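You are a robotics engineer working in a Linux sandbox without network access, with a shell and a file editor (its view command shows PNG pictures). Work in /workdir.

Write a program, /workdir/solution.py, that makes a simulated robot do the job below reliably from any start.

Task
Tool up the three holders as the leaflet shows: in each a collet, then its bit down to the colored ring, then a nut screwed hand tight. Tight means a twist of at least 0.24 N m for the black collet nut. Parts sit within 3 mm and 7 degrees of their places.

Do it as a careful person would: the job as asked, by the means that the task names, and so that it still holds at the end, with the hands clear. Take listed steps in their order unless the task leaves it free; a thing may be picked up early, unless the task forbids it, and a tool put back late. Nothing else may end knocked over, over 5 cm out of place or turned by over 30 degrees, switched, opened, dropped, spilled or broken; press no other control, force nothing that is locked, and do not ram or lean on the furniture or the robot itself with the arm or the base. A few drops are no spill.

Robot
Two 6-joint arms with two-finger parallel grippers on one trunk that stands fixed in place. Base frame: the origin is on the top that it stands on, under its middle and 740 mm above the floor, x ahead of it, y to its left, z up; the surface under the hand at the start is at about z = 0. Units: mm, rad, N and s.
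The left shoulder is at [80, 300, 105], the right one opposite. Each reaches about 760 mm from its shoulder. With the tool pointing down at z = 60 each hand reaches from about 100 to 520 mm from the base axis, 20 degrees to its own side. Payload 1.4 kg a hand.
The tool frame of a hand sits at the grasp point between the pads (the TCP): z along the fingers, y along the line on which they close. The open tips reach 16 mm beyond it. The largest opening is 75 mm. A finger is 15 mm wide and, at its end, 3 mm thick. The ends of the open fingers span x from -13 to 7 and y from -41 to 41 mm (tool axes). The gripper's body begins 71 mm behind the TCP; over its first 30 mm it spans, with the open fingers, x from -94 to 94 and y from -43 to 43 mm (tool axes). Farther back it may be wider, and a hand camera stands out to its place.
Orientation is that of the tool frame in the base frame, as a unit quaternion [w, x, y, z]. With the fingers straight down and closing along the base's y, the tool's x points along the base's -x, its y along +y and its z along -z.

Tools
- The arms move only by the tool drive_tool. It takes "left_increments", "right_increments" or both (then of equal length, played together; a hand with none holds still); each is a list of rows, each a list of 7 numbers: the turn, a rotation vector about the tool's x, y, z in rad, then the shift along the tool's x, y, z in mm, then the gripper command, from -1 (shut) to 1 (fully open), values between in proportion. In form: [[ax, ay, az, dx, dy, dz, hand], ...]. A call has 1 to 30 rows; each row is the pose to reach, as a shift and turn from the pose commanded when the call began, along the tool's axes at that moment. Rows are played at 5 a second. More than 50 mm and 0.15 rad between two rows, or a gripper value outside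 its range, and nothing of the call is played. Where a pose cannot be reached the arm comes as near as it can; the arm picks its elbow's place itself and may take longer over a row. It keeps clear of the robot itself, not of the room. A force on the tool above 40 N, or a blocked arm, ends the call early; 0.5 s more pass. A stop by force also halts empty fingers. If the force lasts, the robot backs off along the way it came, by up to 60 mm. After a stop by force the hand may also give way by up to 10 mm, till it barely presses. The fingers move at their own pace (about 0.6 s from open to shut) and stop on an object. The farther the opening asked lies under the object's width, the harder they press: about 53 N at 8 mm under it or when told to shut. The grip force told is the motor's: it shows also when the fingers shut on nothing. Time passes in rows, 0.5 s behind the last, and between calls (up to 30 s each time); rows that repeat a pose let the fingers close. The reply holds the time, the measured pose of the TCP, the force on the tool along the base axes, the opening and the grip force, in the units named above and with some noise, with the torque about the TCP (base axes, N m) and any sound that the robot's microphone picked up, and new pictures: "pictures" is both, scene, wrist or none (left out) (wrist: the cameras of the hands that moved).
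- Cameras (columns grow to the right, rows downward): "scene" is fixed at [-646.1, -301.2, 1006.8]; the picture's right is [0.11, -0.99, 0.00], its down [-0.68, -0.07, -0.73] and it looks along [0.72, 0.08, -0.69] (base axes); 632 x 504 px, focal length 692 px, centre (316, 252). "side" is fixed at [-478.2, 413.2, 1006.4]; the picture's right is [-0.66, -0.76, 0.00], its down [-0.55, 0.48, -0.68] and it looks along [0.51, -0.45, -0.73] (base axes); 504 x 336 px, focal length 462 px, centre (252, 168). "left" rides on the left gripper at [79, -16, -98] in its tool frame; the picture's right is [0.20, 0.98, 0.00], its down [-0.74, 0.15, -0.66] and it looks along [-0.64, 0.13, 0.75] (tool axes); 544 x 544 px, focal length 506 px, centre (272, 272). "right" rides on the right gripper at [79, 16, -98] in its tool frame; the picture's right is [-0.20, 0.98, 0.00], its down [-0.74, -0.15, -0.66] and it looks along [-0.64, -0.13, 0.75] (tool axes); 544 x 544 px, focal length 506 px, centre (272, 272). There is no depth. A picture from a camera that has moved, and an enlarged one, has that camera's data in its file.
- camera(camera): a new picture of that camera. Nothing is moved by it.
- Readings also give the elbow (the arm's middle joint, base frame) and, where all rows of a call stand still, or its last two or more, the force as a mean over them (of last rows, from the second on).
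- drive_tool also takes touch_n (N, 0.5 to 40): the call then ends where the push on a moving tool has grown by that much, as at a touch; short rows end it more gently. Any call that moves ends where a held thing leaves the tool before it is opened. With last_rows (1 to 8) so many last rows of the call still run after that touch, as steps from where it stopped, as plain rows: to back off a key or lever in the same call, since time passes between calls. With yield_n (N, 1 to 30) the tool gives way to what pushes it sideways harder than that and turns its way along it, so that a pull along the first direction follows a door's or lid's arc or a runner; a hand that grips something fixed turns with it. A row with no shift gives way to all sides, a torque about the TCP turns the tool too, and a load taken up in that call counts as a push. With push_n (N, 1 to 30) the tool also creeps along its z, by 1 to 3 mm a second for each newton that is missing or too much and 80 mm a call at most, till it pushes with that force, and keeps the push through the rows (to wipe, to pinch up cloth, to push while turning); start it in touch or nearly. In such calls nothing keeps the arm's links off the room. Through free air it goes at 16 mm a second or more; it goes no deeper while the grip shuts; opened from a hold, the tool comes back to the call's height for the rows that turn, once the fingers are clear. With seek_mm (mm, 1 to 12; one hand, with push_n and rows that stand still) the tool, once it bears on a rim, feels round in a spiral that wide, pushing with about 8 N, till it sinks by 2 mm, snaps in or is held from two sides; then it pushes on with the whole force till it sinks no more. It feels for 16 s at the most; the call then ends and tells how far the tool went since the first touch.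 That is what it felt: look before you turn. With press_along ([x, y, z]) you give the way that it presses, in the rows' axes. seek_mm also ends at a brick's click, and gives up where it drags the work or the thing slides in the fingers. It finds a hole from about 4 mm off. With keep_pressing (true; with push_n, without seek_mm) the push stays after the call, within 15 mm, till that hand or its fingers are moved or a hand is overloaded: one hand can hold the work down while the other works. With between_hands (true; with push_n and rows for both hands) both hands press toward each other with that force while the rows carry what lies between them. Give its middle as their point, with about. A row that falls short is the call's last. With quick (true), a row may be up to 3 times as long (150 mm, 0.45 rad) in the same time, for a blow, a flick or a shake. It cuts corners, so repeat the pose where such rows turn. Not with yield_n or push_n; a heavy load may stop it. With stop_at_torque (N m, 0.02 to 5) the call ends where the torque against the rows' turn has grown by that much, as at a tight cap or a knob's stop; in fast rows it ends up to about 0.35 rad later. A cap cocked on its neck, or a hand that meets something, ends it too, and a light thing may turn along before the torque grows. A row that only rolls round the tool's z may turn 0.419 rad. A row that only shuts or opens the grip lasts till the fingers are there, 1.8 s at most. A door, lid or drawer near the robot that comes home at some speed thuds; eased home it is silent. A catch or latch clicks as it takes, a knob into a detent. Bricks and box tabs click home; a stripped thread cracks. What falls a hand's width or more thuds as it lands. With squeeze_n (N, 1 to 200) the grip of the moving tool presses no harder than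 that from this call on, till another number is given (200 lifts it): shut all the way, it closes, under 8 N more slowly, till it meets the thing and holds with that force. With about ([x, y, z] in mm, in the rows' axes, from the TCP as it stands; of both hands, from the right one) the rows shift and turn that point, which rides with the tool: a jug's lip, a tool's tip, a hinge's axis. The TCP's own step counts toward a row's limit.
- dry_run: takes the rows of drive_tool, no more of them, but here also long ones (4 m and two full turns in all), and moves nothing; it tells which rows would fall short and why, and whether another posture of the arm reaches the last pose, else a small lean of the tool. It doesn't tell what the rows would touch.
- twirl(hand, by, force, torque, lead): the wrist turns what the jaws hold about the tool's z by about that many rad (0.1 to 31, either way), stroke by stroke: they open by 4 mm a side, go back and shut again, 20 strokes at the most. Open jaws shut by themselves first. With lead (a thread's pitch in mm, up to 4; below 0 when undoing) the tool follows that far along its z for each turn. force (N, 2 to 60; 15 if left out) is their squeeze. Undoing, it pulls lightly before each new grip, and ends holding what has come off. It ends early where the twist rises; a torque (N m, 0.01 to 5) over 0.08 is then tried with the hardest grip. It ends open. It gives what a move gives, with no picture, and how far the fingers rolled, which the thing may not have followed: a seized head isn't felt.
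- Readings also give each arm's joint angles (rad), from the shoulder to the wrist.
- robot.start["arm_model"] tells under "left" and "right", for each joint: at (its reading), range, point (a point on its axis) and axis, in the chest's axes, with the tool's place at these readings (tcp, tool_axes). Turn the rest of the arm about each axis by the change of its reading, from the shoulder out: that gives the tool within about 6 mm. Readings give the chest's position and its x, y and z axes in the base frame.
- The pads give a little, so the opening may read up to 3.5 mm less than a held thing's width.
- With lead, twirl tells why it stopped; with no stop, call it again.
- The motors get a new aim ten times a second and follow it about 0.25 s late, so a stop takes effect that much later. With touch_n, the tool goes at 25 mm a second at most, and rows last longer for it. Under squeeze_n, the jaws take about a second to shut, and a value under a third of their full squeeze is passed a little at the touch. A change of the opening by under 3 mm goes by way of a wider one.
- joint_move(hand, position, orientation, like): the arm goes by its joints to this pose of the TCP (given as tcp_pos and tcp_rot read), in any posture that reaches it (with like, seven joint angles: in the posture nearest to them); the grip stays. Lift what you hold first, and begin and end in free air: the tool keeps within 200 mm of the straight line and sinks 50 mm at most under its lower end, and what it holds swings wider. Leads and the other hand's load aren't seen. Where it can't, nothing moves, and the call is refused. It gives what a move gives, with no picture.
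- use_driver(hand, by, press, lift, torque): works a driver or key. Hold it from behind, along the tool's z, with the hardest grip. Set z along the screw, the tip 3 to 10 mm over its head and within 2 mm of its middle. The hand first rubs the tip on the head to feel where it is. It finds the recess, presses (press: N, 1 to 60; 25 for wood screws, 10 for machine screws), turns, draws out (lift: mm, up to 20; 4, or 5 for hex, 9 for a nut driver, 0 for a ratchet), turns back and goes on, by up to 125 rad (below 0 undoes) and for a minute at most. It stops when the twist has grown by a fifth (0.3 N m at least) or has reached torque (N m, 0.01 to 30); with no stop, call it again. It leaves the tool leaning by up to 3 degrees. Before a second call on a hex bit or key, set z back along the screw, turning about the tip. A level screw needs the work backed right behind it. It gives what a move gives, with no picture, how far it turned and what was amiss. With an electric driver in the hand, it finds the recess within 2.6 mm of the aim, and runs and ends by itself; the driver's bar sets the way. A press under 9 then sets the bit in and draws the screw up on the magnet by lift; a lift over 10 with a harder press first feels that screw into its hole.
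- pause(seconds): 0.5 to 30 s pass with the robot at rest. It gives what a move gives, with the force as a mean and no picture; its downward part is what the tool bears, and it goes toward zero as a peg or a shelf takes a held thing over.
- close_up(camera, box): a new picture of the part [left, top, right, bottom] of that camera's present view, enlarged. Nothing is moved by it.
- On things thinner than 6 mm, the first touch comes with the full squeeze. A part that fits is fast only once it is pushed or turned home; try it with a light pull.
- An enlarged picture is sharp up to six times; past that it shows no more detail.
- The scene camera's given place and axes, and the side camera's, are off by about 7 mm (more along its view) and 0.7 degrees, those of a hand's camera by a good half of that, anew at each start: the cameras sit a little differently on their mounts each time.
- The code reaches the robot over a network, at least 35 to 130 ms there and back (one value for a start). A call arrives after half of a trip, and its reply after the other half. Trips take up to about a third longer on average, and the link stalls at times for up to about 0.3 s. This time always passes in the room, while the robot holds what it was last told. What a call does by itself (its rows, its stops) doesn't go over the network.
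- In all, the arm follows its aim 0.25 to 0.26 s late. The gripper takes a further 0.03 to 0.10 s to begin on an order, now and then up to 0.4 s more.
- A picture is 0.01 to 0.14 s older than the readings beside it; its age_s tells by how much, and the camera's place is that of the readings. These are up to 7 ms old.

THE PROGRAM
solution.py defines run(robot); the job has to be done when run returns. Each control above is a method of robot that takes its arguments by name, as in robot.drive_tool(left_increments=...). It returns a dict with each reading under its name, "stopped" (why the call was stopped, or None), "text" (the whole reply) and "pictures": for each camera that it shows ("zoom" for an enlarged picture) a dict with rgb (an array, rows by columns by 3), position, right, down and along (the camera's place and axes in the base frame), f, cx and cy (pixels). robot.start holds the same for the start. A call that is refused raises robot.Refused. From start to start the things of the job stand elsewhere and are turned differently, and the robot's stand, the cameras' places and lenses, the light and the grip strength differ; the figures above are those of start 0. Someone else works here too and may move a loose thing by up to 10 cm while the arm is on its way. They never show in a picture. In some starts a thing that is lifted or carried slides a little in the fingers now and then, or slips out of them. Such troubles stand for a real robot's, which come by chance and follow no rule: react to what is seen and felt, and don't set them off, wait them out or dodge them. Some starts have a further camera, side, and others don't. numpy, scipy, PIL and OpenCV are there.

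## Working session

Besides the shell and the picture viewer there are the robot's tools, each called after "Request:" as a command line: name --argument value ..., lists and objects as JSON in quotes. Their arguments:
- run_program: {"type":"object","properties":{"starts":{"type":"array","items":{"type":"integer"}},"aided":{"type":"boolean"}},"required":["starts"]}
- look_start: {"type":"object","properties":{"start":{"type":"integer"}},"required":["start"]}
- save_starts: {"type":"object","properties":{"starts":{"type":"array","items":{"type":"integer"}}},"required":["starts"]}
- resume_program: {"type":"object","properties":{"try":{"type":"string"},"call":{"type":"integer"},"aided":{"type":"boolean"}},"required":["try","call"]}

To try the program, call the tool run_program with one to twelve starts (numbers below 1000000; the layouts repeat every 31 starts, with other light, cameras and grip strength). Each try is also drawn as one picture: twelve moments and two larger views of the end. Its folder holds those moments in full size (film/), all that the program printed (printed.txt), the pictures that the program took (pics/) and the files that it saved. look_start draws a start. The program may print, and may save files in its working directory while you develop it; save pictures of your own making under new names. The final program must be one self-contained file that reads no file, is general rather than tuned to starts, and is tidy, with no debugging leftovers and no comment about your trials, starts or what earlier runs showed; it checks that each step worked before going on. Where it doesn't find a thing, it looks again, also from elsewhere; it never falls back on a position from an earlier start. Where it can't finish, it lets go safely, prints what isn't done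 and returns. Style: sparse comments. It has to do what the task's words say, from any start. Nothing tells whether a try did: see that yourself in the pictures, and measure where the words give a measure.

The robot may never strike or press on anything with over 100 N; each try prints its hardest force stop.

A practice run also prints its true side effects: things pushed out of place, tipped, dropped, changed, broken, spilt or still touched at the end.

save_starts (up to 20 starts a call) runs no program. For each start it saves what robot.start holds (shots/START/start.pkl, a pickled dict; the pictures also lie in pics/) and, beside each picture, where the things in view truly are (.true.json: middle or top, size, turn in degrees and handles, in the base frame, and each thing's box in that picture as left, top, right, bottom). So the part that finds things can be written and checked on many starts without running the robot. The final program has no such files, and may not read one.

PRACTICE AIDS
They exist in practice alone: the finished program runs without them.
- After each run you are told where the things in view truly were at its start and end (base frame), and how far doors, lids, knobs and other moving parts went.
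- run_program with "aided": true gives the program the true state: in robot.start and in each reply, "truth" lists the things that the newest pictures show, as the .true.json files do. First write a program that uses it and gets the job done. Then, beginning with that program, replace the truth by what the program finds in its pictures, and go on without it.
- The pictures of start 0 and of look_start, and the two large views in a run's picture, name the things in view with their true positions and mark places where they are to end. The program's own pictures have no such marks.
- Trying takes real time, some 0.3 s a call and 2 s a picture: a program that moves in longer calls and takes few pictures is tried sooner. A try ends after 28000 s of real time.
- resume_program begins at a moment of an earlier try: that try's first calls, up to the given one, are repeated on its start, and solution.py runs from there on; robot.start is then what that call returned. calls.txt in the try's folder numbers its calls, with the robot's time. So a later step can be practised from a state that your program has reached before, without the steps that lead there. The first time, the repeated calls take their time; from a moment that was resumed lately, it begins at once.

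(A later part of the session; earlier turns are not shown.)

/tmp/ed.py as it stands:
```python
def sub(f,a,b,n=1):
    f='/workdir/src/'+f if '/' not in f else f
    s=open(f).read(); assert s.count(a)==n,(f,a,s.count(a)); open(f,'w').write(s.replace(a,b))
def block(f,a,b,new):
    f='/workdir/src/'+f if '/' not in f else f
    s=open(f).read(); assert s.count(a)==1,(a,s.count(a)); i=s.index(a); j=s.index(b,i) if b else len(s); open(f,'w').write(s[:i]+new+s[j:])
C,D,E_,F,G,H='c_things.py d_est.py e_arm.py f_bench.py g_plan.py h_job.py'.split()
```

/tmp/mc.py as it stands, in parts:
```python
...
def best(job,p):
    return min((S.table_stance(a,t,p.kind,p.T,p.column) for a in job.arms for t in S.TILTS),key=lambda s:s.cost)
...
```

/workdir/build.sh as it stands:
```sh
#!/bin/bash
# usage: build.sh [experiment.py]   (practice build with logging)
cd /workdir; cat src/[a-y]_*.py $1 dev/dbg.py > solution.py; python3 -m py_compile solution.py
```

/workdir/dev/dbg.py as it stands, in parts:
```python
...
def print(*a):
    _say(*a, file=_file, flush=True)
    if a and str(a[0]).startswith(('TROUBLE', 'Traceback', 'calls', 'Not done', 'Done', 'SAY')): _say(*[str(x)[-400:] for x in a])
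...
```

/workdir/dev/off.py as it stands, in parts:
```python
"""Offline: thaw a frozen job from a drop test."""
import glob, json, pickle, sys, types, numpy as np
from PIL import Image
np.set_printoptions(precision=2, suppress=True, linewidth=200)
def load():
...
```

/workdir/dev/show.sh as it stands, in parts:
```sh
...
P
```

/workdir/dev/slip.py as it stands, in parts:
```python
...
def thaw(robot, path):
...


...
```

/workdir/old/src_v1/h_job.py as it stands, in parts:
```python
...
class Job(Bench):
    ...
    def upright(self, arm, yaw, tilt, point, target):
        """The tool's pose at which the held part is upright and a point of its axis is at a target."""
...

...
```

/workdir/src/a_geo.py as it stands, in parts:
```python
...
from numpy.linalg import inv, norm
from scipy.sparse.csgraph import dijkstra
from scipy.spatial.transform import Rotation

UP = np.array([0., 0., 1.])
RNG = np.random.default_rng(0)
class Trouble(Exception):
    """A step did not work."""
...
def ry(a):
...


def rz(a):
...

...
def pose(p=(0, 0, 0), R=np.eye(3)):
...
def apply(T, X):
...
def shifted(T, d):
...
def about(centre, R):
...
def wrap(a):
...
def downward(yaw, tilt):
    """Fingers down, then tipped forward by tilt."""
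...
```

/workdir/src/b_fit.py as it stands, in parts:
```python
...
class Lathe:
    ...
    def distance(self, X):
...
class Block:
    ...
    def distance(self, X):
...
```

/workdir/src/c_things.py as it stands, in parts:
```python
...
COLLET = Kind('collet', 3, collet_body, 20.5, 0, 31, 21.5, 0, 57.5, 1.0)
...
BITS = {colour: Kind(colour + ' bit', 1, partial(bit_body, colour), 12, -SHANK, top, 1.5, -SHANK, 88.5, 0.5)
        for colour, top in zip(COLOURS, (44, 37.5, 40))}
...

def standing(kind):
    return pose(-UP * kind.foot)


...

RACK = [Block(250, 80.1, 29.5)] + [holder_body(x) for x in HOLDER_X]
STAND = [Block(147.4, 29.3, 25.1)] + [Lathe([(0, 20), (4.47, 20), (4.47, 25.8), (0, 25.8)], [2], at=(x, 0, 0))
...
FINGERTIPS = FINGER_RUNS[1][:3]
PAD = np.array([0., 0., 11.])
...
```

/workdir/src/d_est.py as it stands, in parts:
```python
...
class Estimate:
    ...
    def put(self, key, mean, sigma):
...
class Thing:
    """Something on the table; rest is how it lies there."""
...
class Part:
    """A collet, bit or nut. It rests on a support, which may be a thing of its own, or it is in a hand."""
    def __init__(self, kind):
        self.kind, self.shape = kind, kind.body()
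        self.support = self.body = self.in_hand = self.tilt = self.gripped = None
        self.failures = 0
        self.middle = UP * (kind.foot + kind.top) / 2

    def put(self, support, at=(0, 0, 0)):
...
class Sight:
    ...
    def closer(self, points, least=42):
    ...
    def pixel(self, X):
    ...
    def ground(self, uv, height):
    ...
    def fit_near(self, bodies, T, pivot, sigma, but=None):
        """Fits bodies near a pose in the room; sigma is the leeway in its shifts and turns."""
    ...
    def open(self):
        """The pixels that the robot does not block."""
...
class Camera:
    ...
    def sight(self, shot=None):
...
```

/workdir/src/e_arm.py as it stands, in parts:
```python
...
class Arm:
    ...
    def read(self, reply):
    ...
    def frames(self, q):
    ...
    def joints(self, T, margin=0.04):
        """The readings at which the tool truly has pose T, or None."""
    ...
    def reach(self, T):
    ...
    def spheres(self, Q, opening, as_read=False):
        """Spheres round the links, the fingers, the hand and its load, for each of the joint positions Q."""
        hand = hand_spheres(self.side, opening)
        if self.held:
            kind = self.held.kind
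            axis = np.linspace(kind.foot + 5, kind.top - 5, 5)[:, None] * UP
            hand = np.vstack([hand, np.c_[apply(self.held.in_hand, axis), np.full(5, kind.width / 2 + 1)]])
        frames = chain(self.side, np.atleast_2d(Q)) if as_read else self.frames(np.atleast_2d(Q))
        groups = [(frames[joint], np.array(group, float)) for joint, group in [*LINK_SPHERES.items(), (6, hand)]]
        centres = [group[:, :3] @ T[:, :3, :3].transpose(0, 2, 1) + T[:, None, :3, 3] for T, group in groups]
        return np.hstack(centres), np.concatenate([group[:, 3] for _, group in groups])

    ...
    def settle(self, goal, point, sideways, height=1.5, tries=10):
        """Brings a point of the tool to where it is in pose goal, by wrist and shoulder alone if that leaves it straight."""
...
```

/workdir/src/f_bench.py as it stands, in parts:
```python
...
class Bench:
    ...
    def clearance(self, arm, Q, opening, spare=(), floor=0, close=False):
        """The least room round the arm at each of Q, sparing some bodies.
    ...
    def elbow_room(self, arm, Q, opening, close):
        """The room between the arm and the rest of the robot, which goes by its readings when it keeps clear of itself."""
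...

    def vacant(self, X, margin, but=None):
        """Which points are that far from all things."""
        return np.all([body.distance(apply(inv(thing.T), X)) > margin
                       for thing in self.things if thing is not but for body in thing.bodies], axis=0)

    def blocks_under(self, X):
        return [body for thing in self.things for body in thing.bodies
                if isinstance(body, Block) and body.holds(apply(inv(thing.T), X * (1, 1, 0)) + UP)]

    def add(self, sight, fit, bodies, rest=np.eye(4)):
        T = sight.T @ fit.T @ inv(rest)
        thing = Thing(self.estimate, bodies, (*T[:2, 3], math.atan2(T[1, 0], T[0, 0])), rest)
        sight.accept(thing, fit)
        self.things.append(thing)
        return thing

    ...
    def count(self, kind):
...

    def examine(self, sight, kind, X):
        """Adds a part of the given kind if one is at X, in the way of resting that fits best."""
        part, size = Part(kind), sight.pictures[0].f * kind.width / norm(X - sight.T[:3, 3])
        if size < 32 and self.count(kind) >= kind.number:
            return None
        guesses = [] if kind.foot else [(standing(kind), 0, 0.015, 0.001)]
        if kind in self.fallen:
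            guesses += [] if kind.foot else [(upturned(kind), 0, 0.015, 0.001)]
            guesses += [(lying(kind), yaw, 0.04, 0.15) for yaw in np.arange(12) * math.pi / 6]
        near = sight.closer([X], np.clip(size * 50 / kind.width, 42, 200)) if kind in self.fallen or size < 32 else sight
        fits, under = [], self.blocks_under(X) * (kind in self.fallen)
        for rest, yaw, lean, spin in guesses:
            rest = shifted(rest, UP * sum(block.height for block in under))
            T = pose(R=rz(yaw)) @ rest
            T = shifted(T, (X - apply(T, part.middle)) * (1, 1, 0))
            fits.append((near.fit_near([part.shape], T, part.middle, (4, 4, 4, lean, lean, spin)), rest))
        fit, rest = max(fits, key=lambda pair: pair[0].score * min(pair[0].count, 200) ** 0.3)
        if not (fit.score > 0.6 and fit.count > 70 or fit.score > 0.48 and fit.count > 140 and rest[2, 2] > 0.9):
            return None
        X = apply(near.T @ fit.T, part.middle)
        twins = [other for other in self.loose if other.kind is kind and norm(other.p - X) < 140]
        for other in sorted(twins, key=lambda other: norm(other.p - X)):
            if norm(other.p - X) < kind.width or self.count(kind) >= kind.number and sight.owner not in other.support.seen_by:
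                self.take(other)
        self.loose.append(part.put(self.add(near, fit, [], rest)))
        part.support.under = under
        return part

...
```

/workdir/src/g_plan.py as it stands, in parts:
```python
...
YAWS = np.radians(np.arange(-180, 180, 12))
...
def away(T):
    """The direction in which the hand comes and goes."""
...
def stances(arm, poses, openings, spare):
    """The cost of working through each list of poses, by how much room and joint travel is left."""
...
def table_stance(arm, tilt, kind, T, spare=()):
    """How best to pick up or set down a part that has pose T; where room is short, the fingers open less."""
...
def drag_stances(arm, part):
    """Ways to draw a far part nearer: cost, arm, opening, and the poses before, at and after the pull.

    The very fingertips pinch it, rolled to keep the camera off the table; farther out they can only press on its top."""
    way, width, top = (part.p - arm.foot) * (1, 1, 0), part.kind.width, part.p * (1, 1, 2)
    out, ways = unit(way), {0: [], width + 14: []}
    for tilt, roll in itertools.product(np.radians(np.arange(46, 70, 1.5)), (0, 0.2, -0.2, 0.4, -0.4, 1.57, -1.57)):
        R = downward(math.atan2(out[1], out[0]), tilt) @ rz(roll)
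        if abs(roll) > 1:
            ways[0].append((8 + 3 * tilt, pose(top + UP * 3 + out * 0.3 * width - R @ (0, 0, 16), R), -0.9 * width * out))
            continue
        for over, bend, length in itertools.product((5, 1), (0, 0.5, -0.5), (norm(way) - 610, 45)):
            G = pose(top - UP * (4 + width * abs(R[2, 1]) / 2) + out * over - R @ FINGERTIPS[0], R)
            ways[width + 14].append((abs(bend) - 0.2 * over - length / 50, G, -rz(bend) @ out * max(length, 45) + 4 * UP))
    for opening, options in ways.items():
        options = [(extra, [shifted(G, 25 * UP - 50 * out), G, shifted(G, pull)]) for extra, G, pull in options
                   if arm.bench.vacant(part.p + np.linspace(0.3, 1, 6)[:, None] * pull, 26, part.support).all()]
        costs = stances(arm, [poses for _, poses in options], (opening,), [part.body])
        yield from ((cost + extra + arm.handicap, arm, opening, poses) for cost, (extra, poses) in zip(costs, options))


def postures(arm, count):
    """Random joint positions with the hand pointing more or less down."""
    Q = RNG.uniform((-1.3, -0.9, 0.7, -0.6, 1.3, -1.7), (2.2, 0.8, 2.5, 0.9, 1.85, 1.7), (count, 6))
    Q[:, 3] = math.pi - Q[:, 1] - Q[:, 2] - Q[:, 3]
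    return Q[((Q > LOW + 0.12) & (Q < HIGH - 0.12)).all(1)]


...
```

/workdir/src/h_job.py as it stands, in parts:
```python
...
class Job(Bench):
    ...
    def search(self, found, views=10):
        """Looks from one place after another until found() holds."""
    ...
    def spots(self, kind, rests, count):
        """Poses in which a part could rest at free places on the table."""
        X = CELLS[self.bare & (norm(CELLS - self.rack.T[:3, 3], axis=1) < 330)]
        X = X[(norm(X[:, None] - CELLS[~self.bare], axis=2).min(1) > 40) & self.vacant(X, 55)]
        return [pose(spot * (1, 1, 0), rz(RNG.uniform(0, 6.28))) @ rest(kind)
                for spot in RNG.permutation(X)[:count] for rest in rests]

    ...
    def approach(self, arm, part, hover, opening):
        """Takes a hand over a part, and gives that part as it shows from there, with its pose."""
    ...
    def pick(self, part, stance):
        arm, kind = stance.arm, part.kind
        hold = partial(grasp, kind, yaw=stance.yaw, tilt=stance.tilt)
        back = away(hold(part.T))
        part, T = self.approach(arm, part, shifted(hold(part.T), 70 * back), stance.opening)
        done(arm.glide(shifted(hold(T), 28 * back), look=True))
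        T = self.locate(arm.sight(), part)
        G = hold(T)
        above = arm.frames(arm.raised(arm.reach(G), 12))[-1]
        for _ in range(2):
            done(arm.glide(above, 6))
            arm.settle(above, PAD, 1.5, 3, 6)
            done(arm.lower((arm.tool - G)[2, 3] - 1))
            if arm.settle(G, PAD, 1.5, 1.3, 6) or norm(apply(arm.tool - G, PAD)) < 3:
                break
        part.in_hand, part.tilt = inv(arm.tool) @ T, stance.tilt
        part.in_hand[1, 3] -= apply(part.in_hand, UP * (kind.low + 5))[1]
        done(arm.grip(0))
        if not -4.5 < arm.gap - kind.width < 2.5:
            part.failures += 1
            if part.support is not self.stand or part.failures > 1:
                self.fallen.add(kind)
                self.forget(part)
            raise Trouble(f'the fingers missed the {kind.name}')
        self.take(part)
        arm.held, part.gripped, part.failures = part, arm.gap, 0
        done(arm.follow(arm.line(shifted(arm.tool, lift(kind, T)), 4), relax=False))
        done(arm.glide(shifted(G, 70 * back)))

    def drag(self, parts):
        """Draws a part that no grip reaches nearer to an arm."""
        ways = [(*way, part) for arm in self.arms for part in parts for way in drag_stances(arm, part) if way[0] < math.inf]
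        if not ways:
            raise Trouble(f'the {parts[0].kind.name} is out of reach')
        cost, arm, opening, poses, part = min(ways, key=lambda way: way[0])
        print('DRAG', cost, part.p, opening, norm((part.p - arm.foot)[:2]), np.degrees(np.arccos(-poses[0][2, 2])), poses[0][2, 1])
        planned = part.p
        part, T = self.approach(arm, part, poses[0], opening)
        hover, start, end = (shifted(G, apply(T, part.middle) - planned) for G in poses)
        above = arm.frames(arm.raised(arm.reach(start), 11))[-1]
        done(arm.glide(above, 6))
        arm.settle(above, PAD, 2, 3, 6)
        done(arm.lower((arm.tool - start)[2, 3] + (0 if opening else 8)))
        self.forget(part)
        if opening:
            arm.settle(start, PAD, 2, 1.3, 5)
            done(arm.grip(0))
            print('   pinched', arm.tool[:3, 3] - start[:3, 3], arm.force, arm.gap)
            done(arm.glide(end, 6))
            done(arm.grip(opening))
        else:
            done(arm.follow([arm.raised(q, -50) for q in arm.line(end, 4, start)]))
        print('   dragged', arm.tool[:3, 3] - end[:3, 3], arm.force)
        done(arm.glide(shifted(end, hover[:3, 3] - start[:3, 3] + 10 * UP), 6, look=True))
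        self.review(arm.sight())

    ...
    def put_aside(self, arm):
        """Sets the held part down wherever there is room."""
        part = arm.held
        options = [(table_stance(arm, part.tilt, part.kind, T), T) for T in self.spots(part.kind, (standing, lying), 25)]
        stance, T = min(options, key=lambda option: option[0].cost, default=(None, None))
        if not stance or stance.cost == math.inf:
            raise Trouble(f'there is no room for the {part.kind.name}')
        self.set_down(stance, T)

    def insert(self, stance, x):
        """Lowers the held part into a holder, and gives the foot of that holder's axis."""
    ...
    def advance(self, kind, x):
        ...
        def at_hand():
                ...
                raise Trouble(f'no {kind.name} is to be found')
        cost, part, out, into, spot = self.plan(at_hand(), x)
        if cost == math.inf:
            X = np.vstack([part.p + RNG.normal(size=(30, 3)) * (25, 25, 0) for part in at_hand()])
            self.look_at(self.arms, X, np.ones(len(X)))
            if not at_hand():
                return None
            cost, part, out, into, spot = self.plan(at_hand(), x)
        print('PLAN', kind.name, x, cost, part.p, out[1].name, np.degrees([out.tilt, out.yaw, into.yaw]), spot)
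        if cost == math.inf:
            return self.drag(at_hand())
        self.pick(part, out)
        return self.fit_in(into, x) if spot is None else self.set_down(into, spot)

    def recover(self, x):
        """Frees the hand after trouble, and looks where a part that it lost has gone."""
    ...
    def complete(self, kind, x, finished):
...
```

```bash
cd /workdir && PYTHONPATH=/tmp python3 - <<'E'
from ed import *
sub('a_geo.py','from scipy.sparse.csgraph import dijkstra\n','')
block(C,'def standing(kind):','RACK = [', '''# The angles from upright at which a fallen bit may lean on a block.
LEANING = tuple(math.pi / 2 + rise for rise in (-0.62, -0.35, 0.35, 0.62))


def lying(kind):
    return 1.45 if kind is COLLET else math.pi / 2


def resting(kind, pitch):
    """The pose of a part that touches the table with its axis that far from upright."""
    r, z = kind.body().section.T
    return pose(UP * (r * math.sin(pitch) - z * math.cos(pitch)).max(), ry(pitch))


''')
sub(D,'self.middle = UP * (kind.foot + kind.top) / 2','''self.middle = UP * (4.2 if kind.foot else kind.top / 2)
        self.spine = np.linspace(kind.foot, kind.top, 9)[:, None] * UP''')
sub(E_,'''            kind = self.held.kind
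            axis = np.linspace(kind.foot + 5, kind.top - 5, 5)[:, None] * UP
''','''            kind = self.held.kind
            axis = np.linspace(kind.foot + 5, kind.top - 5, 5)[:, None] * UP
''')
block(F,'    def vacant(','    def blocks_under','''    def room(self, X, but=None):
        """How far each point is from all things."""
        return np.min([body.distance(apply(inv(thing.T), X))
                       for thing in self.things if thing is not but for body in thing.bodies], axis=0)

''')
block(F,'    def examine(','        X = apply(near.T @ fit.T, part.middle)','''    def guesses(self, sight, part, X):
        """The ways in which a part that shows at X may rest: its pitch, the blocks under it, and its pose."""
        kind, fallen = part.kind, part.kind in self.fallen
        for pitch in (0, math.pi, lying(kind)) + LEANING * bool(kind.foot) if fallen else (0,):
            under = self.blocks_under(X) if fallen and pitch not in LEANING else []
            rest = shifted(resting(kind, pitch), UP * sum(block.height for block in under))
            for yaw in np.arange(1 if pitch in (0, math.pi) else 12) * math.pi / 6:
                T = pose(R=rz(yaw)) @ rest
                middle = apply(T, part.middle)
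                T = shifted(T, sight.ground(sight.pixel(X), middle[2]) - middle)
                if pitch not in LEANING or -4 < self.room(apply(T, part.spine), thing=Block).min() < 11:
                    yield pitch, under, rest, T

    def examine(self, sight, kind, X):
        """Adds a part of the given kind if one is at X, in the way of resting that fits best."""
        part, size = Part(kind), sight.pictures[0].f * kind.width / norm(X - sight.T[:3, 3])
        if size < 32 and self.count(kind) >= kind.number:
            return None
        near = sight.closer([X], np.clip(size * 50 / kind.width, 42, 200)) if kind in self.fallen or size < 32 else sight
        fits = []
        for pitch, under, rest, T in self.guesses(sight, part, X):
            lean, spin = (0.015, 0.001) if pitch in (0, math.pi) else (0.09 if pitch in LEANING else 0.04, 0.15)
            fit = near.fit_near([part.shape], T, part.middle, (4, 4, 4, lean, lean, spin))
            if pitch in LEANING:
                rest = resting(kind, math.acos((near.T @ fit.T)[2, 2]))
            fits.append((fit.score * min(fit.count, 200) ** 0.3 * (0.9 if pitch in LEANING else 1), fit, under, rest))
        _, fit, under, rest = max(fits, key=lambda entry: entry[0])
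        if not (fit.score > 0.6 and fit.count > 70 or fit.score > 0.48 and fit.count > 140 and rest[2, 2] > 0.9):
            return None
''')
sub(F,'self.room(apply(T, part.spine), thing=Block)','self.room(apply(T, part.spine))')
sub(G,'''arm.bench.vacant(part.p + np.linspace(0.3, 1, 6)[:, None] * pull, 26, part.support).all()]''','''arm.bench.room(part.p + np.linspace(0.3, 1, 6)[:, None] * pull, part.support).min() > 26]''')
sub(H,'& self.vacant(X, 55)]','& (self.room(X) > 55)]')
E
grep -n "def spots" -A22 src/h_job.py
```

```text
151:    def spots(self, kind, rests, count):
152-        """Poses in which a part could rest at free places on the table."""
153-        X = CELLS[self.bare & (norm(CELLS - self.rack.T[:3, 3], axis=1) < 330)]
154-        X = X[(norm(X[:, None] - CELLS[~self.bare], axis=2).min(1) > 40) & (self.room(X) > 55)]
155-        return [pose(spot * (1, 1, 0), rz(RNG.uniform(0, 6.28))) @ rest(kind)
156-                for spot in RNG.permutation(X)[:count] for rest in rests]
157-
158-    def plan(self, parts, x):
159-        """The best part to take to a holder, how to pick it up, and how and where to put it down."""
160-        kind, ways = parts[0].kind, list(itertools.product(self.arms, TILTS))
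161-        into = [holder_stance(arm, tilt, kind, x) for arm, tilt in ways]
162-        outs = {part: [table_stance(arm, tilt, kind, part.T, part.column) for arm, tilt in ways] for part in parts}
163-        plans = [(a.cost + b.cost, part, a, b, None) for part in parts for a, b in zip(outs[part], into)]
164-        if min(plan[0] for plan in plans) > 4 and any(out.cost < math.inf for part in parts for out in outs[part]):
165-            rests = [standing] * (not kind.foot) + [lying] * 3 * any(part.T[2, 2] < 0.9 or kind.foot for part in parts)
166-            for spot in self.spots(kind, rests, 16):
167-                there = [table_stance(arm, tilt, kind, spot) for arm, tilt in ways]
168-                onward = 3 + min(a.cost + b.cost for a, b in zip(there, into))
169-                plans += [(a.cost + b.cost + onward, part, a, b, spot) for part in parts for a, b in zip(outs[part], there)]
170-        return min(plans, key=lambda plan: plan[0])
171-
172-    # ---- handling the parts
173-
```

```bash
cd /workdir && PYTHONPATH=/tmp python3 - <<'E'
from ed import *
block(F,'    def blocks_under(','    def add(','''    def blocks_near(self, X, margin):
        return [body for thing in self.things for body in thing.bodies
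                if isinstance(body, Block) and (body.distance(apply(inv(thing.T), X)) < margin).any()]

    def blocks_under(self, X):
        return self.blocks_near(X * (1, 1, 0) + UP, 0)

''')
block(F,'    def guesses(','    def examine(','''    def guesses(self, sight, part, X):
        """The ways in which a part that shows at X may rest: its pitch, the blocks that bear it, and its pose."""
        kind, fallen = part.kind, part.kind in self.fallen
        for pitch in (0, math.pi, lying(kind)) + LEANING * bool(kind.foot) if fallen else (0,):
            under = self.blocks_under(X) if fallen and pitch not in LEANING else []
            rest = shifted(resting(kind, pitch), UP * sum(block.height for block in under))
            for yaw in np.arange(1 if pitch in (0, math.pi) else 12) * math.pi / 6:
                T = pose(R=rz(yaw)) @ rest
                middle = apply(T, part.middle)
                T = shifted(T, sight.ground(sight.pixel(X), middle[2]) - middle)
                raised = apply(T, part.spine)[apply(T, part.spine)[:, 2] > 12]
                if pitch not in LEANING:
                    yield pitch, under, rest, T
                elif self.blocks_near(raised, 11) and not self.blocks_near(raised, -4):
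                    yield pitch, self.blocks_near(raised, 11), rest, T

''')
sub(H,'def spots(self, kind, rests, count):','def spots(self, kind, pitches, count):')
sub(H,'''@ rest(kind)
                for spot in RNG.permutation(X)[:count] for rest in rests]''','''@ resting(kind, pitch)
                for spot in RNG.permutation(X)[:count] for pitch in pitches]''')
sub(H,'''            rests = [standing] * (not kind.foot) + [lying] * 3 * any(part.T[2, 2] < 0.9 or kind.foot for part in parts)
            for spot in self.spots(kind, rests, 16):''','''            pitches = [0] * (not kind.foot) + [lying(kind)] * 3 * any(part.T[2, 2] < 0.9 or kind.foot for part in parts)
            for spot in self.spots(kind, pitches, 16):''')
sub(H,'''        part = arm.held
        options = [(table_stance(arm, part.tilt, part.kind, T), T) for T in self.spots(part.kind, (standing, lying), 25)]
''','''        part = arm.held
        options = [(table_stance(arm, part.tilt, part.kind, T), T) for T in self.spots(part.kind, (0, lying(part.kind)), 25)]
''')
sub(G,'''def postures(arm, count):''','''def shift_stances(arm, part):
    """Ways to move a part that lies against something into the open, pinched by its two ends; as from drag_stances."""
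    spine, opening = apply(part.T, part.spine), min(np.ptp(part.spine[:, 2]) + 14, 75)

    def merit(pull):
        far = abs(norm((part.p + pull - arm.foot)[:2]) - 370)
        return min(arm.bench.room(spine + pull, part.support).min(), 32) - 0.2 * max(far - 110, 0)

    pulls = [rz(yaw) @ (length, 0, 4) for yaw in YAWS[::2] for length in (22, 42)]
    pulls = [pull for pull in sorted(pulls, key=merit)[-5:] if merit(pull) > merit(0) + 6]
    options, heading = [], math.atan2(part.T[1, 2], part.T[0, 2])
    for side, tilt, pull in itertools.product((-1, 1), np.arange(-0.3, 0.75, 0.1), pulls * int(abs(part.T[2, 2]) < 0.2)):
        R = downward(heading + side * math.pi / 2, tilt)
        G = pose(spine.mean(0) - R @ PAD, R)
        G = shifted(G, UP * max(0, 1 - apply(G, FINGERTIPS)[:, 2].min()))
        options.append((abs(tilt) - 0.1 * merit(pull), [shifted(G, 70 * away(G)), G, shifted(G, pull)]))
    costs = stances(arm, [poses for _, poses in options], (opening,), part.column)
    return [(cost + extra + arm.handicap, arm, opening, poses) for cost, (extra, poses) in zip(costs, options)]


def postures(arm, count):''')
block(H,'    def drag(self, parts):','        above = arm.frames(arm.raised(arm.reach(start), 11))','''    def ways(self, planner, parts):
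        return [(*way, part) for arm in self.arms for part in parts for way in planner(arm, part) if way[0] < math.inf]

    def drag(self, ways):
        """Draws a part along the table to where a grip reaches it."""
        cost, arm, opening, poses, part = min(ways, key=lambda way: way[0])
        print('DRAG', cost, part.p, opening, norm((part.p - arm.foot)[:2]), np.degrees(np.arccos(-poses[0][2, 2])), poses[2][:3, 3] - poses[1][:3, 3])
        planned, axis = part.p, part.T[:2, 2]
        part, T = self.approach(arm, part, poses[0], opening)
        swing = wrap(math.atan2(T[1, 2], T[0, 2]) - math.atan2(axis[1], axis[0])) if norm(axis) > 0.5 else 0
        hover, start, end = (shifted(about(planned, rz(swing)) @ G, apply(T, part.middle) - planned) for G in poses)
''')
block(H,"        print('PLAN', kind.name","        self.pick(part, out)","""        print('PLAN', kind.name, x, cost, out.cost, part.p, part.T[:3, 2], out[1].name, np.degrees([out.tilt, out.yaw, into.yaw]), spot)
        ways = self.ways(shift_stances, at_hand()) if out.cost > 6 or cost == math.inf else []
        if cost == math.inf:
            ways = ways or self.ways(drag_stances, at_hand())
            if not ways:
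                raise Trouble(f'the {kind.name} is out of reach')
        if ways:
            return self.drag(ways)
""")
E
sed -n '/def drag(/,/def carrying/p' src/h_job.py; cat /tmp/mc2.py
```

```text
    def drag(self, ways):
        """Draws a part along the table to where a grip reaches it."""
        cost, arm, opening, poses, part = min(ways, key=lambda way: way[0])
        print('DRAG', cost, part.p, opening, norm((part.p - arm.foot)[:2]), np.degrees(np.arccos(-poses[0][2, 2])), poses[2][:3, 3] - poses[1][:3, 3])
        planned, axis = part.p, part.T[:2, 2]
        part, T = self.approach(arm, part, poses[0], opening)
        swing = wrap(math.atan2(T[1, 2], T[0, 2]) - math.atan2(axis[1], axis[0])) if norm(axis) > 0.5 else 0
        hover, start, end = (shifted(about(planned, rz(swing)) @ G, apply(T, part.middle) - planned) for G in poses)
        above = arm.frames(arm.raised(arm.reach(start), 11))[-1]
        done(arm.glide(above, 6))
        arm.settle(above, PAD, 2, 3, 6)
        done(arm.lower((arm.tool - start)[2, 3] + (0 if opening else 8)))
        self.forget(part)
        if opening:
            arm.settle(start, PAD, 2, 1.3, 5)
            done(arm.grip(0))
            print('   pinched', arm.tool[:3, 3] - start[:3, 3], arm.force, arm.gap)
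            done(arm.glide(end, 6))
            done(arm.grip(opening))
        else:
            done(arm.follow([arm.raised(q, -50) for q in arm.line(end, 4, start)]))
        print('   dragged', arm.tool[:3, 3] - end[:3, 3], arm.force)
        done(arm.glide(shifted(end, hover[:3, 3] - start[:3, 3] + 10 * UP), 6, look=True))
        self.review(arm.sight())

    def carrying(self, stance, T):
exec(open('/tmp/mc.py').read().split('for s,i,kind')[0])
for s,i,kind,xy,yaw in ((17,5,'red',(361,-159),-59),(20,3,'blue',(194.6,41),-52),(28,4,'green',(234.4,-53),-39)):
    for flip in (0,180):
        job=S.thaw(object(),jobs(s)[i]); k=S.BITS[kind]; a=np.radians(yaw+flip); o=np.array(xy)-(k.top+k.foot)/2*np.array([np.cos(a),np.sin(a)])
        p=place(job,k,*o,a); rows=[]
        for arm in job.arms:
          for t in S.TILTS:
            for y in (0,.2,-.2,np.pi,np.pi+.2,np.pi-.2):
                G=S.grasp(k,p.T,y,t); q=arm.joints(G,.08)
                if G[2,2]>-.6 or q is None: continue
                X,r=arm.spheres(q,19); w=[]
                for th in job.things:
                    for b in th.bodies:
                        if b is p.body: continue
                        d=b.distance(S.apply(S.inv(th.T),X[0]))-r; w.append((round(d.min(),1),type(b).__name__+str(getattr(b,'height','')),int(d.argmin())-S.LINK_COUNT))
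                rows.append((job.clearance(arm,q,19,p.column,close=True)[0].round(1),arm.name,round(np.degrees(t)),round(y,1),min(w),(X[0,:,2]-r).min().round(1),job.elbow_room(arm,q,19,True).round(1)))
        print(s,kind,flip)
        for r in sorted(rows,key=lambda r:-r[0])[:3]: print('   ',*r)
```

```bash
cd /workdir && PYTHONPATH=/tmp python3 - <<'E'
from ed import *
sub(G,"[shifted(G, 70 * away(G)), G, shifted(G, pull)]))","[shifted(G, 50 * away(G)), G, shifted(G, pull)]))")
sub(H,"arm.settle(above, PAD, 2, 3, 6)","arm.settle(above, PAD, 1.5, 3, 6)")
E
cat dev/x9.py; cat /tmp/mc.py | head -30; for r in 026_start0 026_start16 026_start22 026_start29 025_start17 025_start20 025_start28; do echo $r; grep SAY runs/$r/log.txt | grep -B2 FAILED; ls runs/$r/*.pkl | tr '\n' ' '; done
```

```text
def run(robot):
    job = Job(robot); job.take_stock(); arm = job.arms[0]
    def far(): return max((p for p in job.loose if p.kind is NUT), key=lambda p: norm(p.p - arm.foot))
    def true():
        r = robot.camera(camera='right')
        T = [np.array(t['centre'], float) for t in r['truth'] if 'nut' in t['name']]
        return max(T, key=lambda p: norm(p - arm.foot))
    seed = int(abs(robot.start['right_force'][0] * 10 + robot.start['right_force'][1] * 70 + robot.start['right_force'][2] * 130))
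    variants = [(11, 45, 1), (11, 80, 1), (2, 45, 1), (2, 80, 1)] * 2
    p = far().p; job.look_at([arm], p + RNG.normal(size=(30, 3)) * (25, 25, 0), np.ones(30))
    for k in range(4):
        aim, press, roll = variants[(seed + k) % 8]
        try:
            part = far()
            def stance():
                out = unit((part.p - arm.foot) * (1, 1, 0)); options = []
                for tilt, rr in itertools.product(np.radians(range(45, 76, 2)), (1.57, -1.57) if roll else np.arange(-1, 1.01, 0.1)):
                    R = downward(math.atan2(out[1], out[0]), tilt) @ rz(rr)
                    G = pose(part.p * (1, 1, 2) + UP * 3 + out * aim - R @ (0, 0, 16), R)
                    options.append((tilt + 0.2 * abs(rr) * (not roll), [shifted(G, 40 * UP - 15 * out), G, shifted(G, -40 * out), shifted(G, -6 * UP)]))
                costs = stances(arm, [p for _, p in options], (0,), [part.body])
                return min(((0.6 * c + 3 * t, t, p) for c, (t, p) in zip(costs, options)), key=lambda s: s[0])
            cost, tilt, poses = stance()
            if cost == math.inf: print('SAY none', aim, roll); continue
            part, T = job.approach(arm, part, poses[0], 0)
            cost, tilt, (hover, start, end, _) = stance(); tilt = math.acos(-start[2, 2]); rr = math.asin(start[2, 1] / math.sin(tilt))
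            before = true()
            done(arm.glide(shifted(start, 10 * UP), 6)); arm.settle(shifted(start, 10 * UP), PAD, 1.5, 4)
            done(arm.lower((arm.tool - start)[2, 3] + 8)); done(arm.play([arm.raised(arm.q, -press)] * 3)); F0 = arm.force; e0 = arm.tool[:3, 3] - start[:3, 3]; arm.robot.camera(camera='right')
            job.forget(part)
            done(arm.follow([arm.raised(q, -press) for q in arm.line(end, 4, start)], look=True)); e1 = arm.tool[:3, 3] - end[:3, 3]
            done(arm.glide(shifted(end, 45 * UP), 10)); done(arm.grip(75, look=True)); job.review(arm.sight())
            after = true()
            print('SAY', aim, press, round(rr, 1), 'tilt %.0f r %.0f' % (math.degrees(tilt), norm((before - arm.foot)[:2])), 'moved %.0f' % norm(after - before), 'z %.0f' % after[2], 'e', e0.round(), e1.round(), F0.round(), arm.reply['stopped'])
        except Trouble as t:
            print('SAY', t); job.withdraw(arm)
import sys,time; sys.path.insert(0,'/workdir/dev')
from off import *
S=load(); rng=np.random.default_rng(int(sys.argv[1]))
def jobs(s): return sorted(glob.glob(f'/workdir/runs/025_start{s}/job*.pkl'),key=lambda f:int(f.split('job')[1][:-4]))
def place(job,kind,x,y,yaw,rest=None):
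    for a in job.arms: a.held=None
    th=S.Thing(job.estimate,[],(x,y,yaw),S.lying(kind) if rest is None else rest); p=S.Part(kind).put(th); job.things.append(th); job.loose.append(p); return p
def best(job,p):
    return min((S.table_stance(a,t,p.kind,p.T,p.column) for a in job.arms for t in S.TILTS),key=lambda s:s.cost)
for s,i,kind,xy,yaw in ((17,5,'red',(361,-159),-59),(20,3,'blue',(194.6,41),-52),(28,4,'green',(234.4,-53),-39)):
    for flip in (0,180):
        job=S.thaw(object(),jobs(s)[i]); k=S.BITS[kind]; a=np.radians(yaw+flip); o=np.array(xy)-(k.top+k.foot)/2*np.array([np.cos(a),np.sin(a)])
        p=place(job,k,*o,a); out=[]
        for u in (0,1.2,1.6,2.4):
            job.unrest=u; t=time.time(); b=best(job,p); out.append(f'{b.cost:.1f} t{np.degrees(b.tilt):.0f} y{b.yaw:.1f} o{b.opening:.0f}')
        print(s,kind,flip,out,'%.1fs'%(time.time()-t))
026_start0
SAY OK collet 85 calls 27
SAY dropped blue bit call 94
SAY FAILED blue bit -85 calls 134
runs/026_start0/job231.pkl runs/026_start0/job396.pkl runs/026_start0/job94.pkl runs/026_start0/log.pkl 026_start16
SAY OK blue bit -85 calls 149
SAY dropped green bit call 374
SAY FAILED green bit 0 calls 251
runs/026_start16/job125.pkl runs/026_start16/job223.pkl runs/026_start16/job374.pkl runs/026_start16/job51.pkl runs/026_start16/job623.pkl runs/026_start16/job753.pkl runs/026_start16/log.pkl 026_start22
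SAY OK blue bit -85 calls 72
SAY dropped green bit call 189
SAY FAILED green bit 0 calls 305
runs/026_start22/job106.pkl runs/026_start22/job189.pkl runs/026_start22/job46.pkl runs/026_start22/job482.pkl runs/026_start22/job639.pkl runs/026_start22/log.pkl 026_start29
SAY OK blue bit -85 calls 43
SAY dropped green bit call 268
SAY FAILED green bit 0 calls 101
runs/026_start29/job105.pkl runs/026_start29/job228.pkl runs/026_start29/job268.pkl runs/026_start29/job28.pkl runs/026_start29/job375.pkl runs/026_start29/job517.pkl runs/026_start29/log.pkl 025_start17
SAY OK green bit 0 calls 107
SAY dropped red bit call 559
SAY FAILED red bit 85 calls 53
runs/025_start17/job100.pkl runs/025_start17/job22.pkl runs/025_start17/job268.pkl runs/025_start17/job448.pkl runs/025_start17/job559.pkl runs/025_start17/job60.pkl runs/025_start17/job615.pkl runs/025_start17/job667.pkl runs/025_start17/log.pkl 025_start20
SAY OK collet 85 calls 42
SAY dropped blue bit call 143
SAY FAILED blue bit -85 calls 48
runs/025_start20/job143.pkl runs/025_start20/job191.pkl runs/025_start20/job21.pkl runs/025_start20/job227.pkl runs/025_start20/job338.pkl runs/025_start20/job385.pkl runs/025_start20/job58.pkl runs/025_start20/job97.pkl runs/025_start20/log.pkl 025_start28
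SAY OK blue bit -85 calls 129
SAY dropped green bit call 295
SAY FAILED green bit 0 calls 40
runs/025_start28/job104.pkl runs/025_start28/job164.pkl runs/025_start28/job24.pkl runs/025_start28/job295.pkl runs/025_start28/job332.pkl runs/025_start28/job369.pkl runs/025_start28/job411.pkl runs/025_start28/job65.pkl runs/025_start28/log.pkl 
```

```bash
cd /workdir && cat > dev/mkresume.py <<'E'
"""Writes dev/x10.py: thaws a frozen job at a resumed call and finishes that one step."""
import glob, pickle, re
table = {}
for f in glob.glob('/workdir/runs/0*/job*.pkl'):
    n = int(re.search(r'job(\d+)', f)[1]); d = f.rsplit('/', 1)[0]
    try: L = pickle.load(open(d + '/log.pkl', 'rb'))
    except Exception: continue
    r = next(l[3] for l in L if l[0] == n)
    table[(r['time'], *r['right_tcp_pos'])] = f
head = open('/workdir/dev/slip.py').read().split('class Slipper')[0]
open('/workdir/dev/x10.py', 'w').write(head + f'''
TABLE = {table!r}
def run(robot):
    key = np.r_[robot.start['time'], robot.start['right_tcp_pos']]
    path = TABLE[min(TABLE, key=lambda k: norm(np.array(k) - key))]
    print('SAY', path)
    job = thaw(robot, path)
    for thing in job.things: thing.__dict__.setdefault('under', [])
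    for part in job.loose + sum(job.fitted.values(), []) + [a.held for a in job.arms if a.held]:
        new = Part(part.kind); part.middle, part.spine = new.middle, new.spine
        part.__dict__.setdefault('gripped', part.kind.width - 1)
    kind, x = job.task; n = len(job.fitted[x])
    with suppress(Trouble): job.recover(x)
    if len(job.fitted[x]) == n: job.complete(kind, x, lambda: len(job.fitted[x]) > n)
    print('SAY', 'OK' if len(job.fitted[x]) > n else 'FAILED', kind.name)
''')
E
python3 dev/mkresume.py && ./build.sh dev/x10.py && sed -n '94,96p' runs/026_start0/calls.txt | cut -c1-150; head -3 runs/026_start0/calls.txt | cut -c1-150
```

```text
94 187.1 s drive_tool
95 187.9 s joint_move
96 189.0 s drive_tool
1 1.7 s close_up
2 2.5 s close_up
3 2.8 s close_up
```

Request:
resume_program --try "026_start0" --call 94 --aided true

```text
start 0: the program ran to its end; ended at 1036 s after 376 calls; force stops 0; side effects: none; picture: runs/027_start0/film.png
truly, at the start (base frame, mm): spring collet middle [81.0, -35.0, 16.0], turned -91.0 degrees; spring collet middle [37.0, -162.0, 16.0], turned 28.0 degrees; spring collet middle [243.0, -11.0, 16.0], turned 99.0 degrees; blue drill bit middle [85.0, 113.0, 36.0], turned -45.0 degrees; green sanding drum middle [120.0, 78.0, 33.0], turned -45.0 degrees; red ball probe middle [49.0, 148.0, 34.0], turned -45.0 degrees; black collet nut middle [532.0, -375.0, 11.0], turned -38.0 degrees; black collet nut middle [408.0, -356.0, 11.0], turned -9.0 degrees; black collet nut middle [153.0, -234.0, 11.0], turned -19.0 degrees; tooling leaflet middle [400.0, 85.0, 133.0], turned -29.0 degrees
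truly, at the end (base frame, mm): spring collet middle [241.0, -113.0, 73.0], turned 174.0 degrees; spring collet middle [300.0, -174.0, 73.0], turned 74.0 degrees; spring collet middle [180.0, -53.0, 73.0], turned 99.0 degrees; blue drill bit middle [109.0, 57.0, 6.0], turned 47.0 degrees; green sanding drum middle [120.0, 77.0, 33.0], turned -121.0 degrees; red ball probe middle [49.0, 148.0, 34.0], turned -45.0 degrees; black collet nut middle [532.0, -375.0, 11.0], turned -38.0 degrees; black collet nut middle [408.0, -356.0, 11.0], turned -9.0 degrees; black collet nut middle [153.0, -234.0, 11.0], turned -19.0 degrees; tooling leaflet middle [400.0, 85.0, 133.0], turned -29.0 degrees
SAY /workdir/runs/026_start0/job94.pkl
TROUBLE the blue bit is out of reach
TROUBLE the blue bit is out of reach
TROUBLE the blue bit is out of reach
TROUBLE the blue bit is out of reach
TROUBLE the blue bit is out of reach
TROUBLE the blue bit is out of reach
TROUBLE the blue bit is out of reach
TROUBLE the blue bit is out of reach
TROUBLE the blue bit is out of reach
TROUBLE the fingers missed the blue bit
TROUBLE the fingers missed the blue bit
SAY FAILED blue bit
calls 376 time 1035.7
```

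Request:
resume_program --try "026_start22" --call 189 --aided true

```text
start 22: the program ran to its end; ended at 1220 s after 422 calls; force stops 0; side effects: none; picture: runs/028_start22/film.png
truly, at the start (base frame, mm): spring collet middle [284.0, -36.0, 16.0], turned 28.0 degrees; spring collet middle [290.0, 61.0, 16.0], turned -64.0 degrees; spring collet middle [82.0, 124.0, 16.0], turned 87.0 degrees; blue drill bit middle [191.0, 7.0, 36.0], turned -45.0 degrees; green sanding drum middle [226.0, -28.0, 33.0], turned -45.0 degrees; red ball probe middle [156.0, 42.0, 34.0], turned -45.0 degrees; black collet nut middle [373.0, -112.0, 11.0], turned 18.0 degrees; black collet nut middle [442.0, -441.0, 11.0], turned -89.0 degrees; black collet nut middle [559.0, -450.0, 11.0], turned -36.0 degrees; tooling leaflet middle [569.0, -57.0, 133.0], turned -38.0 degrees
truly, at the end (base frame, mm): spring collet middle [346.0, -219.0, 73.0], turned 16.0 degrees; spring collet middle [286.0, -159.0, 73.0], turned -88.0 degrees; spring collet middle [407.0, -280.0, 73.0], turned -9.0 degrees; blue drill bit middle [286.0, -159.0, 98.0], turned -9.0 degrees; green sanding drum middle [372.0, -172.0, 6.0], turned 32.0 degrees; red ball probe middle [156.0, 42.0, 34.0], turned -45.0 degrees; black collet nut middle [373.0, -112.0, 11.0], turned 18.0 degrees; black collet nut middle [442.0, -441.0, 11.0], turned -89.0 degrees; black collet nut middle [559.0, -450.0, 11.0], turned -36.0 degrees; tooling leaflet middle [569.0, -57.0, 133.0], turned -38.0 degrees
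SAY /workdir/runs/026_start22/job189.pkl
TROUBLE the green bit is out of reach
TROUBLE the green bit is out of reach
TROUBLE the green bit is out of reach
TROUBLE the green bit is out of reach
TROUBLE the green bit is out of reach
TROUBLE the fingers missed the green bit
SAY FAILED green bit
calls 422 time 1220.2
```

Request:
resume_program --try "026_start16" --call 374 --aided true

```text
start 16: the program ran to its end; ended at 795 s after 63 calls; force stops 0; side effects: none; picture: runs/029_start16/film.png
truly, at the start (base frame, mm): spring collet middle [224.0, -81.0, 16.0], turned -73.0 degrees; spring collet middle [373.0, 145.0, 16.0], turned 145.0 degrees; spring collet middle [255.0, 171.0, 16.0], turned 107.0 degrees; blue drill bit middle [230.0, 90.0, 36.0], turned 0.0 degrees; green sanding drum middle [280.0, 90.0, 33.0], turned 0.0 degrees; red ball probe middle [180.0, 90.0, 34.0], turned 0.0 degrees; black collet nut middle [507.0, 119.0, 11.0], turned 51.0 degrees; black collet nut middle [505.0, -68.0, 11.0], turned -4.0 degrees; black collet nut middle [679.0, -13.0, 11.0], turned 95.0 degrees; tooling leaflet middle [528.0, 348.0, 133.0], turned 0.0 degrees
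truly, at the end (base frame, mm): spring collet middle [415.0, 40.0, 73.0], turned -76.0 degrees; spring collet middle [585.0, 40.0, 73.0], turned 158.0 degrees; spring collet middle [500.0, 40.0, 73.0], turned 114.0 degrees; blue drill bit middle [415.0, 39.0, 98.0], turned 89.0 degrees; green sanding drum middle [500.0, 40.0, 95.0], turned 18.0 degrees; red ball probe middle [180.0, 90.0, 34.0], turned 0.0 degrees; black collet nut middle [507.0, 119.0, 11.0], turned 51.0 degrees; black collet nut middle [505.0, -68.0, 11.0], turned -4.0 degrees; black collet nut middle [679.0, -13.0, 11.0], turned 95.0 degrees; tooling leaflet middle [528.0, 348.0, 133.0], turned 0.0 degrees
SAY /workdir/runs/026_start16/job374.pkl
SAY OK green bit
calls 63 time 794.6
```

Request:
resume_program --try "026_start29" --call 268 --aided true

```text
start 29: the program ran to its end; ended at 568 s after 27 calls; force stops 0; side effects: none; picture: runs/030_start29/film.png
truly, at the start (base frame, mm): spring collet middle [278.0, -25.0, 16.0], turned -95.0 degrees; spring collet middle [152.0, -191.0, 16.0], turned -171.0 degrees; spring collet middle [204.0, -148.0, 16.0], turned 69.0 degrees; blue drill bit middle [156.0, 42.0, 36.0], turned -45.0 degrees; green sanding drum middle [191.0, 7.0, 33.0], turned -45.0 degrees; red ball probe middle [120.0, 78.0, 34.0], turned -45.0 degrees; black collet nut middle [676.0, -486.0, 11.0], turned -43.0 degrees; black collet nut middle [317.0, -480.0, 11.0], turned 137.0 degrees; black collet nut middle [486.0, -342.0, 11.0], turned -26.0 degrees; tooling leaflet middle [566.0, -83.0, 133.0], turned -53.0 degrees
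truly, at the end (base frame, mm): spring collet middle [251.0, -124.0, 73.0], turned -97.0 degrees; spring collet middle [311.0, -184.0, 73.0], turned -170.0 degrees; spring collet middle [372.0, -244.0, 73.0], turned 7.0 degrees; blue drill bit middle [251.0, -124.0, 98.0], turned -130.0 degrees; green sanding drum middle [311.0, -184.0, 95.0], turned -132.0 degrees; red ball probe middle [120.0, 78.0, 34.0], turned -45.0 degrees; black collet nut middle [676.0, -486.0, 11.0], turned -43.0 degrees; black collet nut middle [317.0, -480.0, 11.0], turned 137.0 degrees; black collet nut middle [486.0, -342.0, 11.0], turned -26.0 degrees; tooling leaflet middle [567.0, -82.0, 133.0], turned -53.0 degrees
SAY /workdir/runs/026_start29/job268.pkl
SAY OK green bit
calls 27 time 567.8
```

```bash
cd /workdir && dev/show.sh 027_start0 0 40 | head -30; dev/show.sh 028_start22 0 40 | head -24; ls runs/027_start0/pics | head -30
```

```text
SAY /workdir/runs/026_start0/job94.pkl
> recover call 0 t 0
 TRUTH 1 blue dril[110, 57, 6]y47t90
 > survey call 5 t 193
 > look_at call 6 t 193
   [4 fits]  fit#3 call 7 nb=5 score 0.93 n 345 moved [0.21 0.96 0.12] [-0.18 0.16 -0.03] |u| 0.8
 > look_at call 8 t 198
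   [4 fits]  fit#7 call 9 nb=5 score 0.93 n 253 moved [ 0.2 -0.48 -0.31] [-0.02 0.08 -0.09] |u| 0.5
heights [None, None, None] 86.5 90.0
> look_at call 10 t 203
   [26 fits]  fit#11 call 11 nb=5 score 0.94 n 211 moved [ 0.17 -0.28 0.08] [-0.02 -0.01 -0.01] |u| 0.3
> look_at call 12 t 208
PLAN blue bit -85 inf inf [116.73 51.28 5.94] [-0.71 0.71 0. ] right [ 0. 0. 132.] None
TROUBLE the blue bit is out of reach
> recover call 13 t 215
> look_at call 14 t 218
PLAN blue bit -85 inf inf [116.65 51.01 5.94] [-0.72 0.7 0. ] right [ 0. 0. -12.] None
TROUBLE the blue bit is out of reach
> recover call 15 t 224
> look_at call 16 t 227
   [4 fits]  fit#42 call 17 nb=5 score 0.90 n 342 moved [-0.45 0.16 0.43] [-0.18 0.11 0.09] |u| 0.9
PLAN blue bit -85 inf inf [116.76 51.23 5.94] [-0.72 0.69 0. ] right [ 0. 0. -12.] None
TROUBLE the blue bit is out of reach
> recover call 17 t 231
> look_at call 18 t 234
PLAN blue bit -85 inf inf [116.76 51.22 5.94] [-0.72 0.69 0. ] right [ 0. 0. -24.] None
TROUBLE the blue bit is out of reach
> recover call 19 t 240
> look_at call 20 t 243
PLAN blue bit -85 inf inf [116.92 51.25 5.94] [-0.72 0.69 0. ] right [ 0. 0. -36.] None
SAY /workdir/runs/026_start22/job189.pkl
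> recover call 0 t 0
 TRUTH 1 green san[372, -172, 6]y32t90
   [46 fits]  fit#1 call 5 nb=1 score 0.92 n 167 moved [-0.06 -0.29 0.81] [0.04 0. 0.01] |u| 0.7
 > survey call 6 t 323
 > look_at call 7 t 323
   [4 fits]  fit#48 call 8 nb=9 score 0.78 n 1596 moved [ 0.32 -0.41 -0. ] [-0.12 0.25 -0.27] |u| 1.2
 > look_at call 9 t 331
heights [None, None, None] 86.5 90.0
> look_at call 11 t 337
   [49 fits]  fit#56 call 12 nb=1 score 0.90 n 164 moved [-1.14 -0.04 0.4 ] [ 0.06 -0.05 0.04] |u| 0.8
> look_at call 13 t 342
PLAN green bit 0 inf inf [ 368.67 -173.2 5.97] [-0.53 0.85 0. ] right [ 0. 0. 12.] None
TROUBLE the green bit is out of reach
> recover call 14 t 349
> look_at call 15 t 352
PLAN green bit 0 inf inf [ 368.55 -173.52 5.97] [-0.53 0.85 0. ] right [ 0. 0. 36.] None
TROUBLE the green bit is out of reach
> recover call 16 t 356
> look_at call 17 t 359
PLAN green bit 0 inf inf [ 368.24 -173.68 5.97] [-0.53 0.85 0. ] right [ 0. 0. 12.] None
TROUBLE the green bit is out of reach
> recover call 18 t 363
> look_at call 19 t 366
124_right.json
124_right.png
125_zoom.json
125_zoom.png
126_right.json
126_right.png
128_zoom.json
128_zoom.png
129_right.json
129_right.png
130_zoom.json
130_zoom.png
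131_right.json
131_right.png
132_zoom.json
132_zoom.png
134_right.json
134_right.png
136_right.json
136_right.png
139_right.json
139_right.png
141_right.json
141_right.png
144_right.json
144_right.png
146_right.json
146_right.png
149_right.json
149_right.png
```

```bash
cd /workdir && cat > /tmp/mc3.py <<'E'
import sys,time,math; sys.path.insert(0,'/workdir/dev')
from off import *
S=load()
def place(job,kind,centre,yaw):
    for a in job.arms: a.held=None
    o=np.array(centre)-(kind.top+kind.foot)/2*np.array([np.cos(yaw),np.sin(yaw)])
    th=S.Thing(job.estimate,[],(*o,yaw),S.resting(kind,S.lying(kind))); p=S.Part(kind).put(th); job.things.append(th); job.loose.append(p); return p
for f,kind,xy,yaw in (('026_start0/job94','blue',(109,57),47-90),('026_start22/job189','green',(372,-172),32-90)):
    job=S.thaw(object(),f'/workdir/runs/{f}.pkl'); k=S.BITS[kind]
    print(f,'rack',job.estimate[job.rack],'stand',job.estimate[job.stand])
    p=place(job,k,xy,np.radians(yaw))
    print(' room',job.room(S.apply(p.T,p.spine),p.support))
    for arm in job.arms:
        w=S.shift_stances(arm,p); print(arm.name,len(w),min([x[0] for x in w],default=None))
        spine=S.apply(p.T,p.spine); heading=math.atan2(p.T[1,2],p.T[0,2])
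        for side in (-1,1):
          for tilt in np.arange(-.3,.75,.2):
            R=S.downward(heading+side*np.pi/2,tilt); G=S.pose(spine.mean(0)-R@S.PAD,R); G=S.shifted(G,S.UP*max(0,1-S.apply(G,S.FINGERTIPS)[:,2].min()))
            q=arm.joints(G,.08)
            if q is None: continue
            X,r=arm.spheres(q,75); w=[]
            for th in job.things:
                for b in th.bodies:
                    if b is p.body: continue
                    d=b.distance(S.apply(S.inv(th.T),X[0]))-r; w.append((round(d.min(),1),type(b).__name__+str(getattr(b,'height','')),int(d.argmin())-S.LINK_COUNT))
            print('   ',side,round(tilt,1),job.clearance(arm,q,75,p.column,close=True)[0].round(1),min(w),job.elbow_room(arm,q,75,True).round(1))
E
python3 /tmp/mc3.py
```

```text
026_start0/job94 rack [ 243.84 -114.83   -0.78] stand [ 88.67 110.79   2.36]
 room [10.23  9.95  9.67  9.39  9.1   8.82  8.54  9.29 15.08]
right 110 inf
    1 -0.3 -20.9 (np.float64(-15.9), 'Card', -1) [39.2]
    1 -0.1 -11.2 (np.float64(-11.2), 'Block25.1', 18) [22.5]
    1 0.1 -8.3 (np.float64(-8.3), 'Block25.1', 18) [-3.]
    1 0.3 -47.6 (np.float64(-4.5), 'Block25.1', 18) [-23.8]
    1 0.5 -63.7 (np.float64(-0.1), 'Block25.1', 18) [-31.8]
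    1 0.7 -71.7 (np.float64(3.3), 'Block25.1', 16) [-35.9]
left 110 inf
    -1 -0.3 -79.2 (np.float64(3.0), 'Block25.1', 0) [-39.6]
    -1 -0.1 -44.0 (np.float64(3.2), 'Block25.1', 0) [-22.]
    -1 0.1 -9.7 (np.float64(1.9), 'Block25.1', 4) [-4.9]
    -1 0.3 -1.0 (np.float64(-1.0), 'Block25.1', 4) [15.2]
    -1 0.5 -3.7 (np.float64(-3.7), 'Block25.1', 4) [35.9]
    -1 0.7 -6.2 (np.float64(-6.2), 'Block25.1', 4) [47.]
    1 -0.3 -16.6 (np.float64(-13.9), 'Block25.1', 18) [31.1]
    1 -0.1 -11.2 (np.float64(-11.2), 'Block25.1', 18) [31.4]
026_start22/job189 rack [ 341.74 -219.39    5.5 ] stand [184.17   6.51   2.36]
 room [18.46 20.25 18.47 16.69 14.92 13.14 11.36  9.58  7.81]
right 88 inf
    1 -0.3 -6.7 (np.float64(-6.7), 'Lathe', 18) [107.2]
    1 -0.1 -4.5 (np.float64(-4.5), 'Lathe', 18) [131.8]
    1 0.1 -2.9 (np.float64(-2.9), 'Block29.5', 4) [134.5]
    1 0.3 -5.7 (np.float64(-5.7), 'Block29.5', 4) [135.6]
    1 0.5 -8.7 (np.float64(-8.7), 'Lathe', 26) [127.8]
    1 0.7 -19.1 (np.float64(-19.1), 'Lathe', 26) [119.1]
left 88 inf
```

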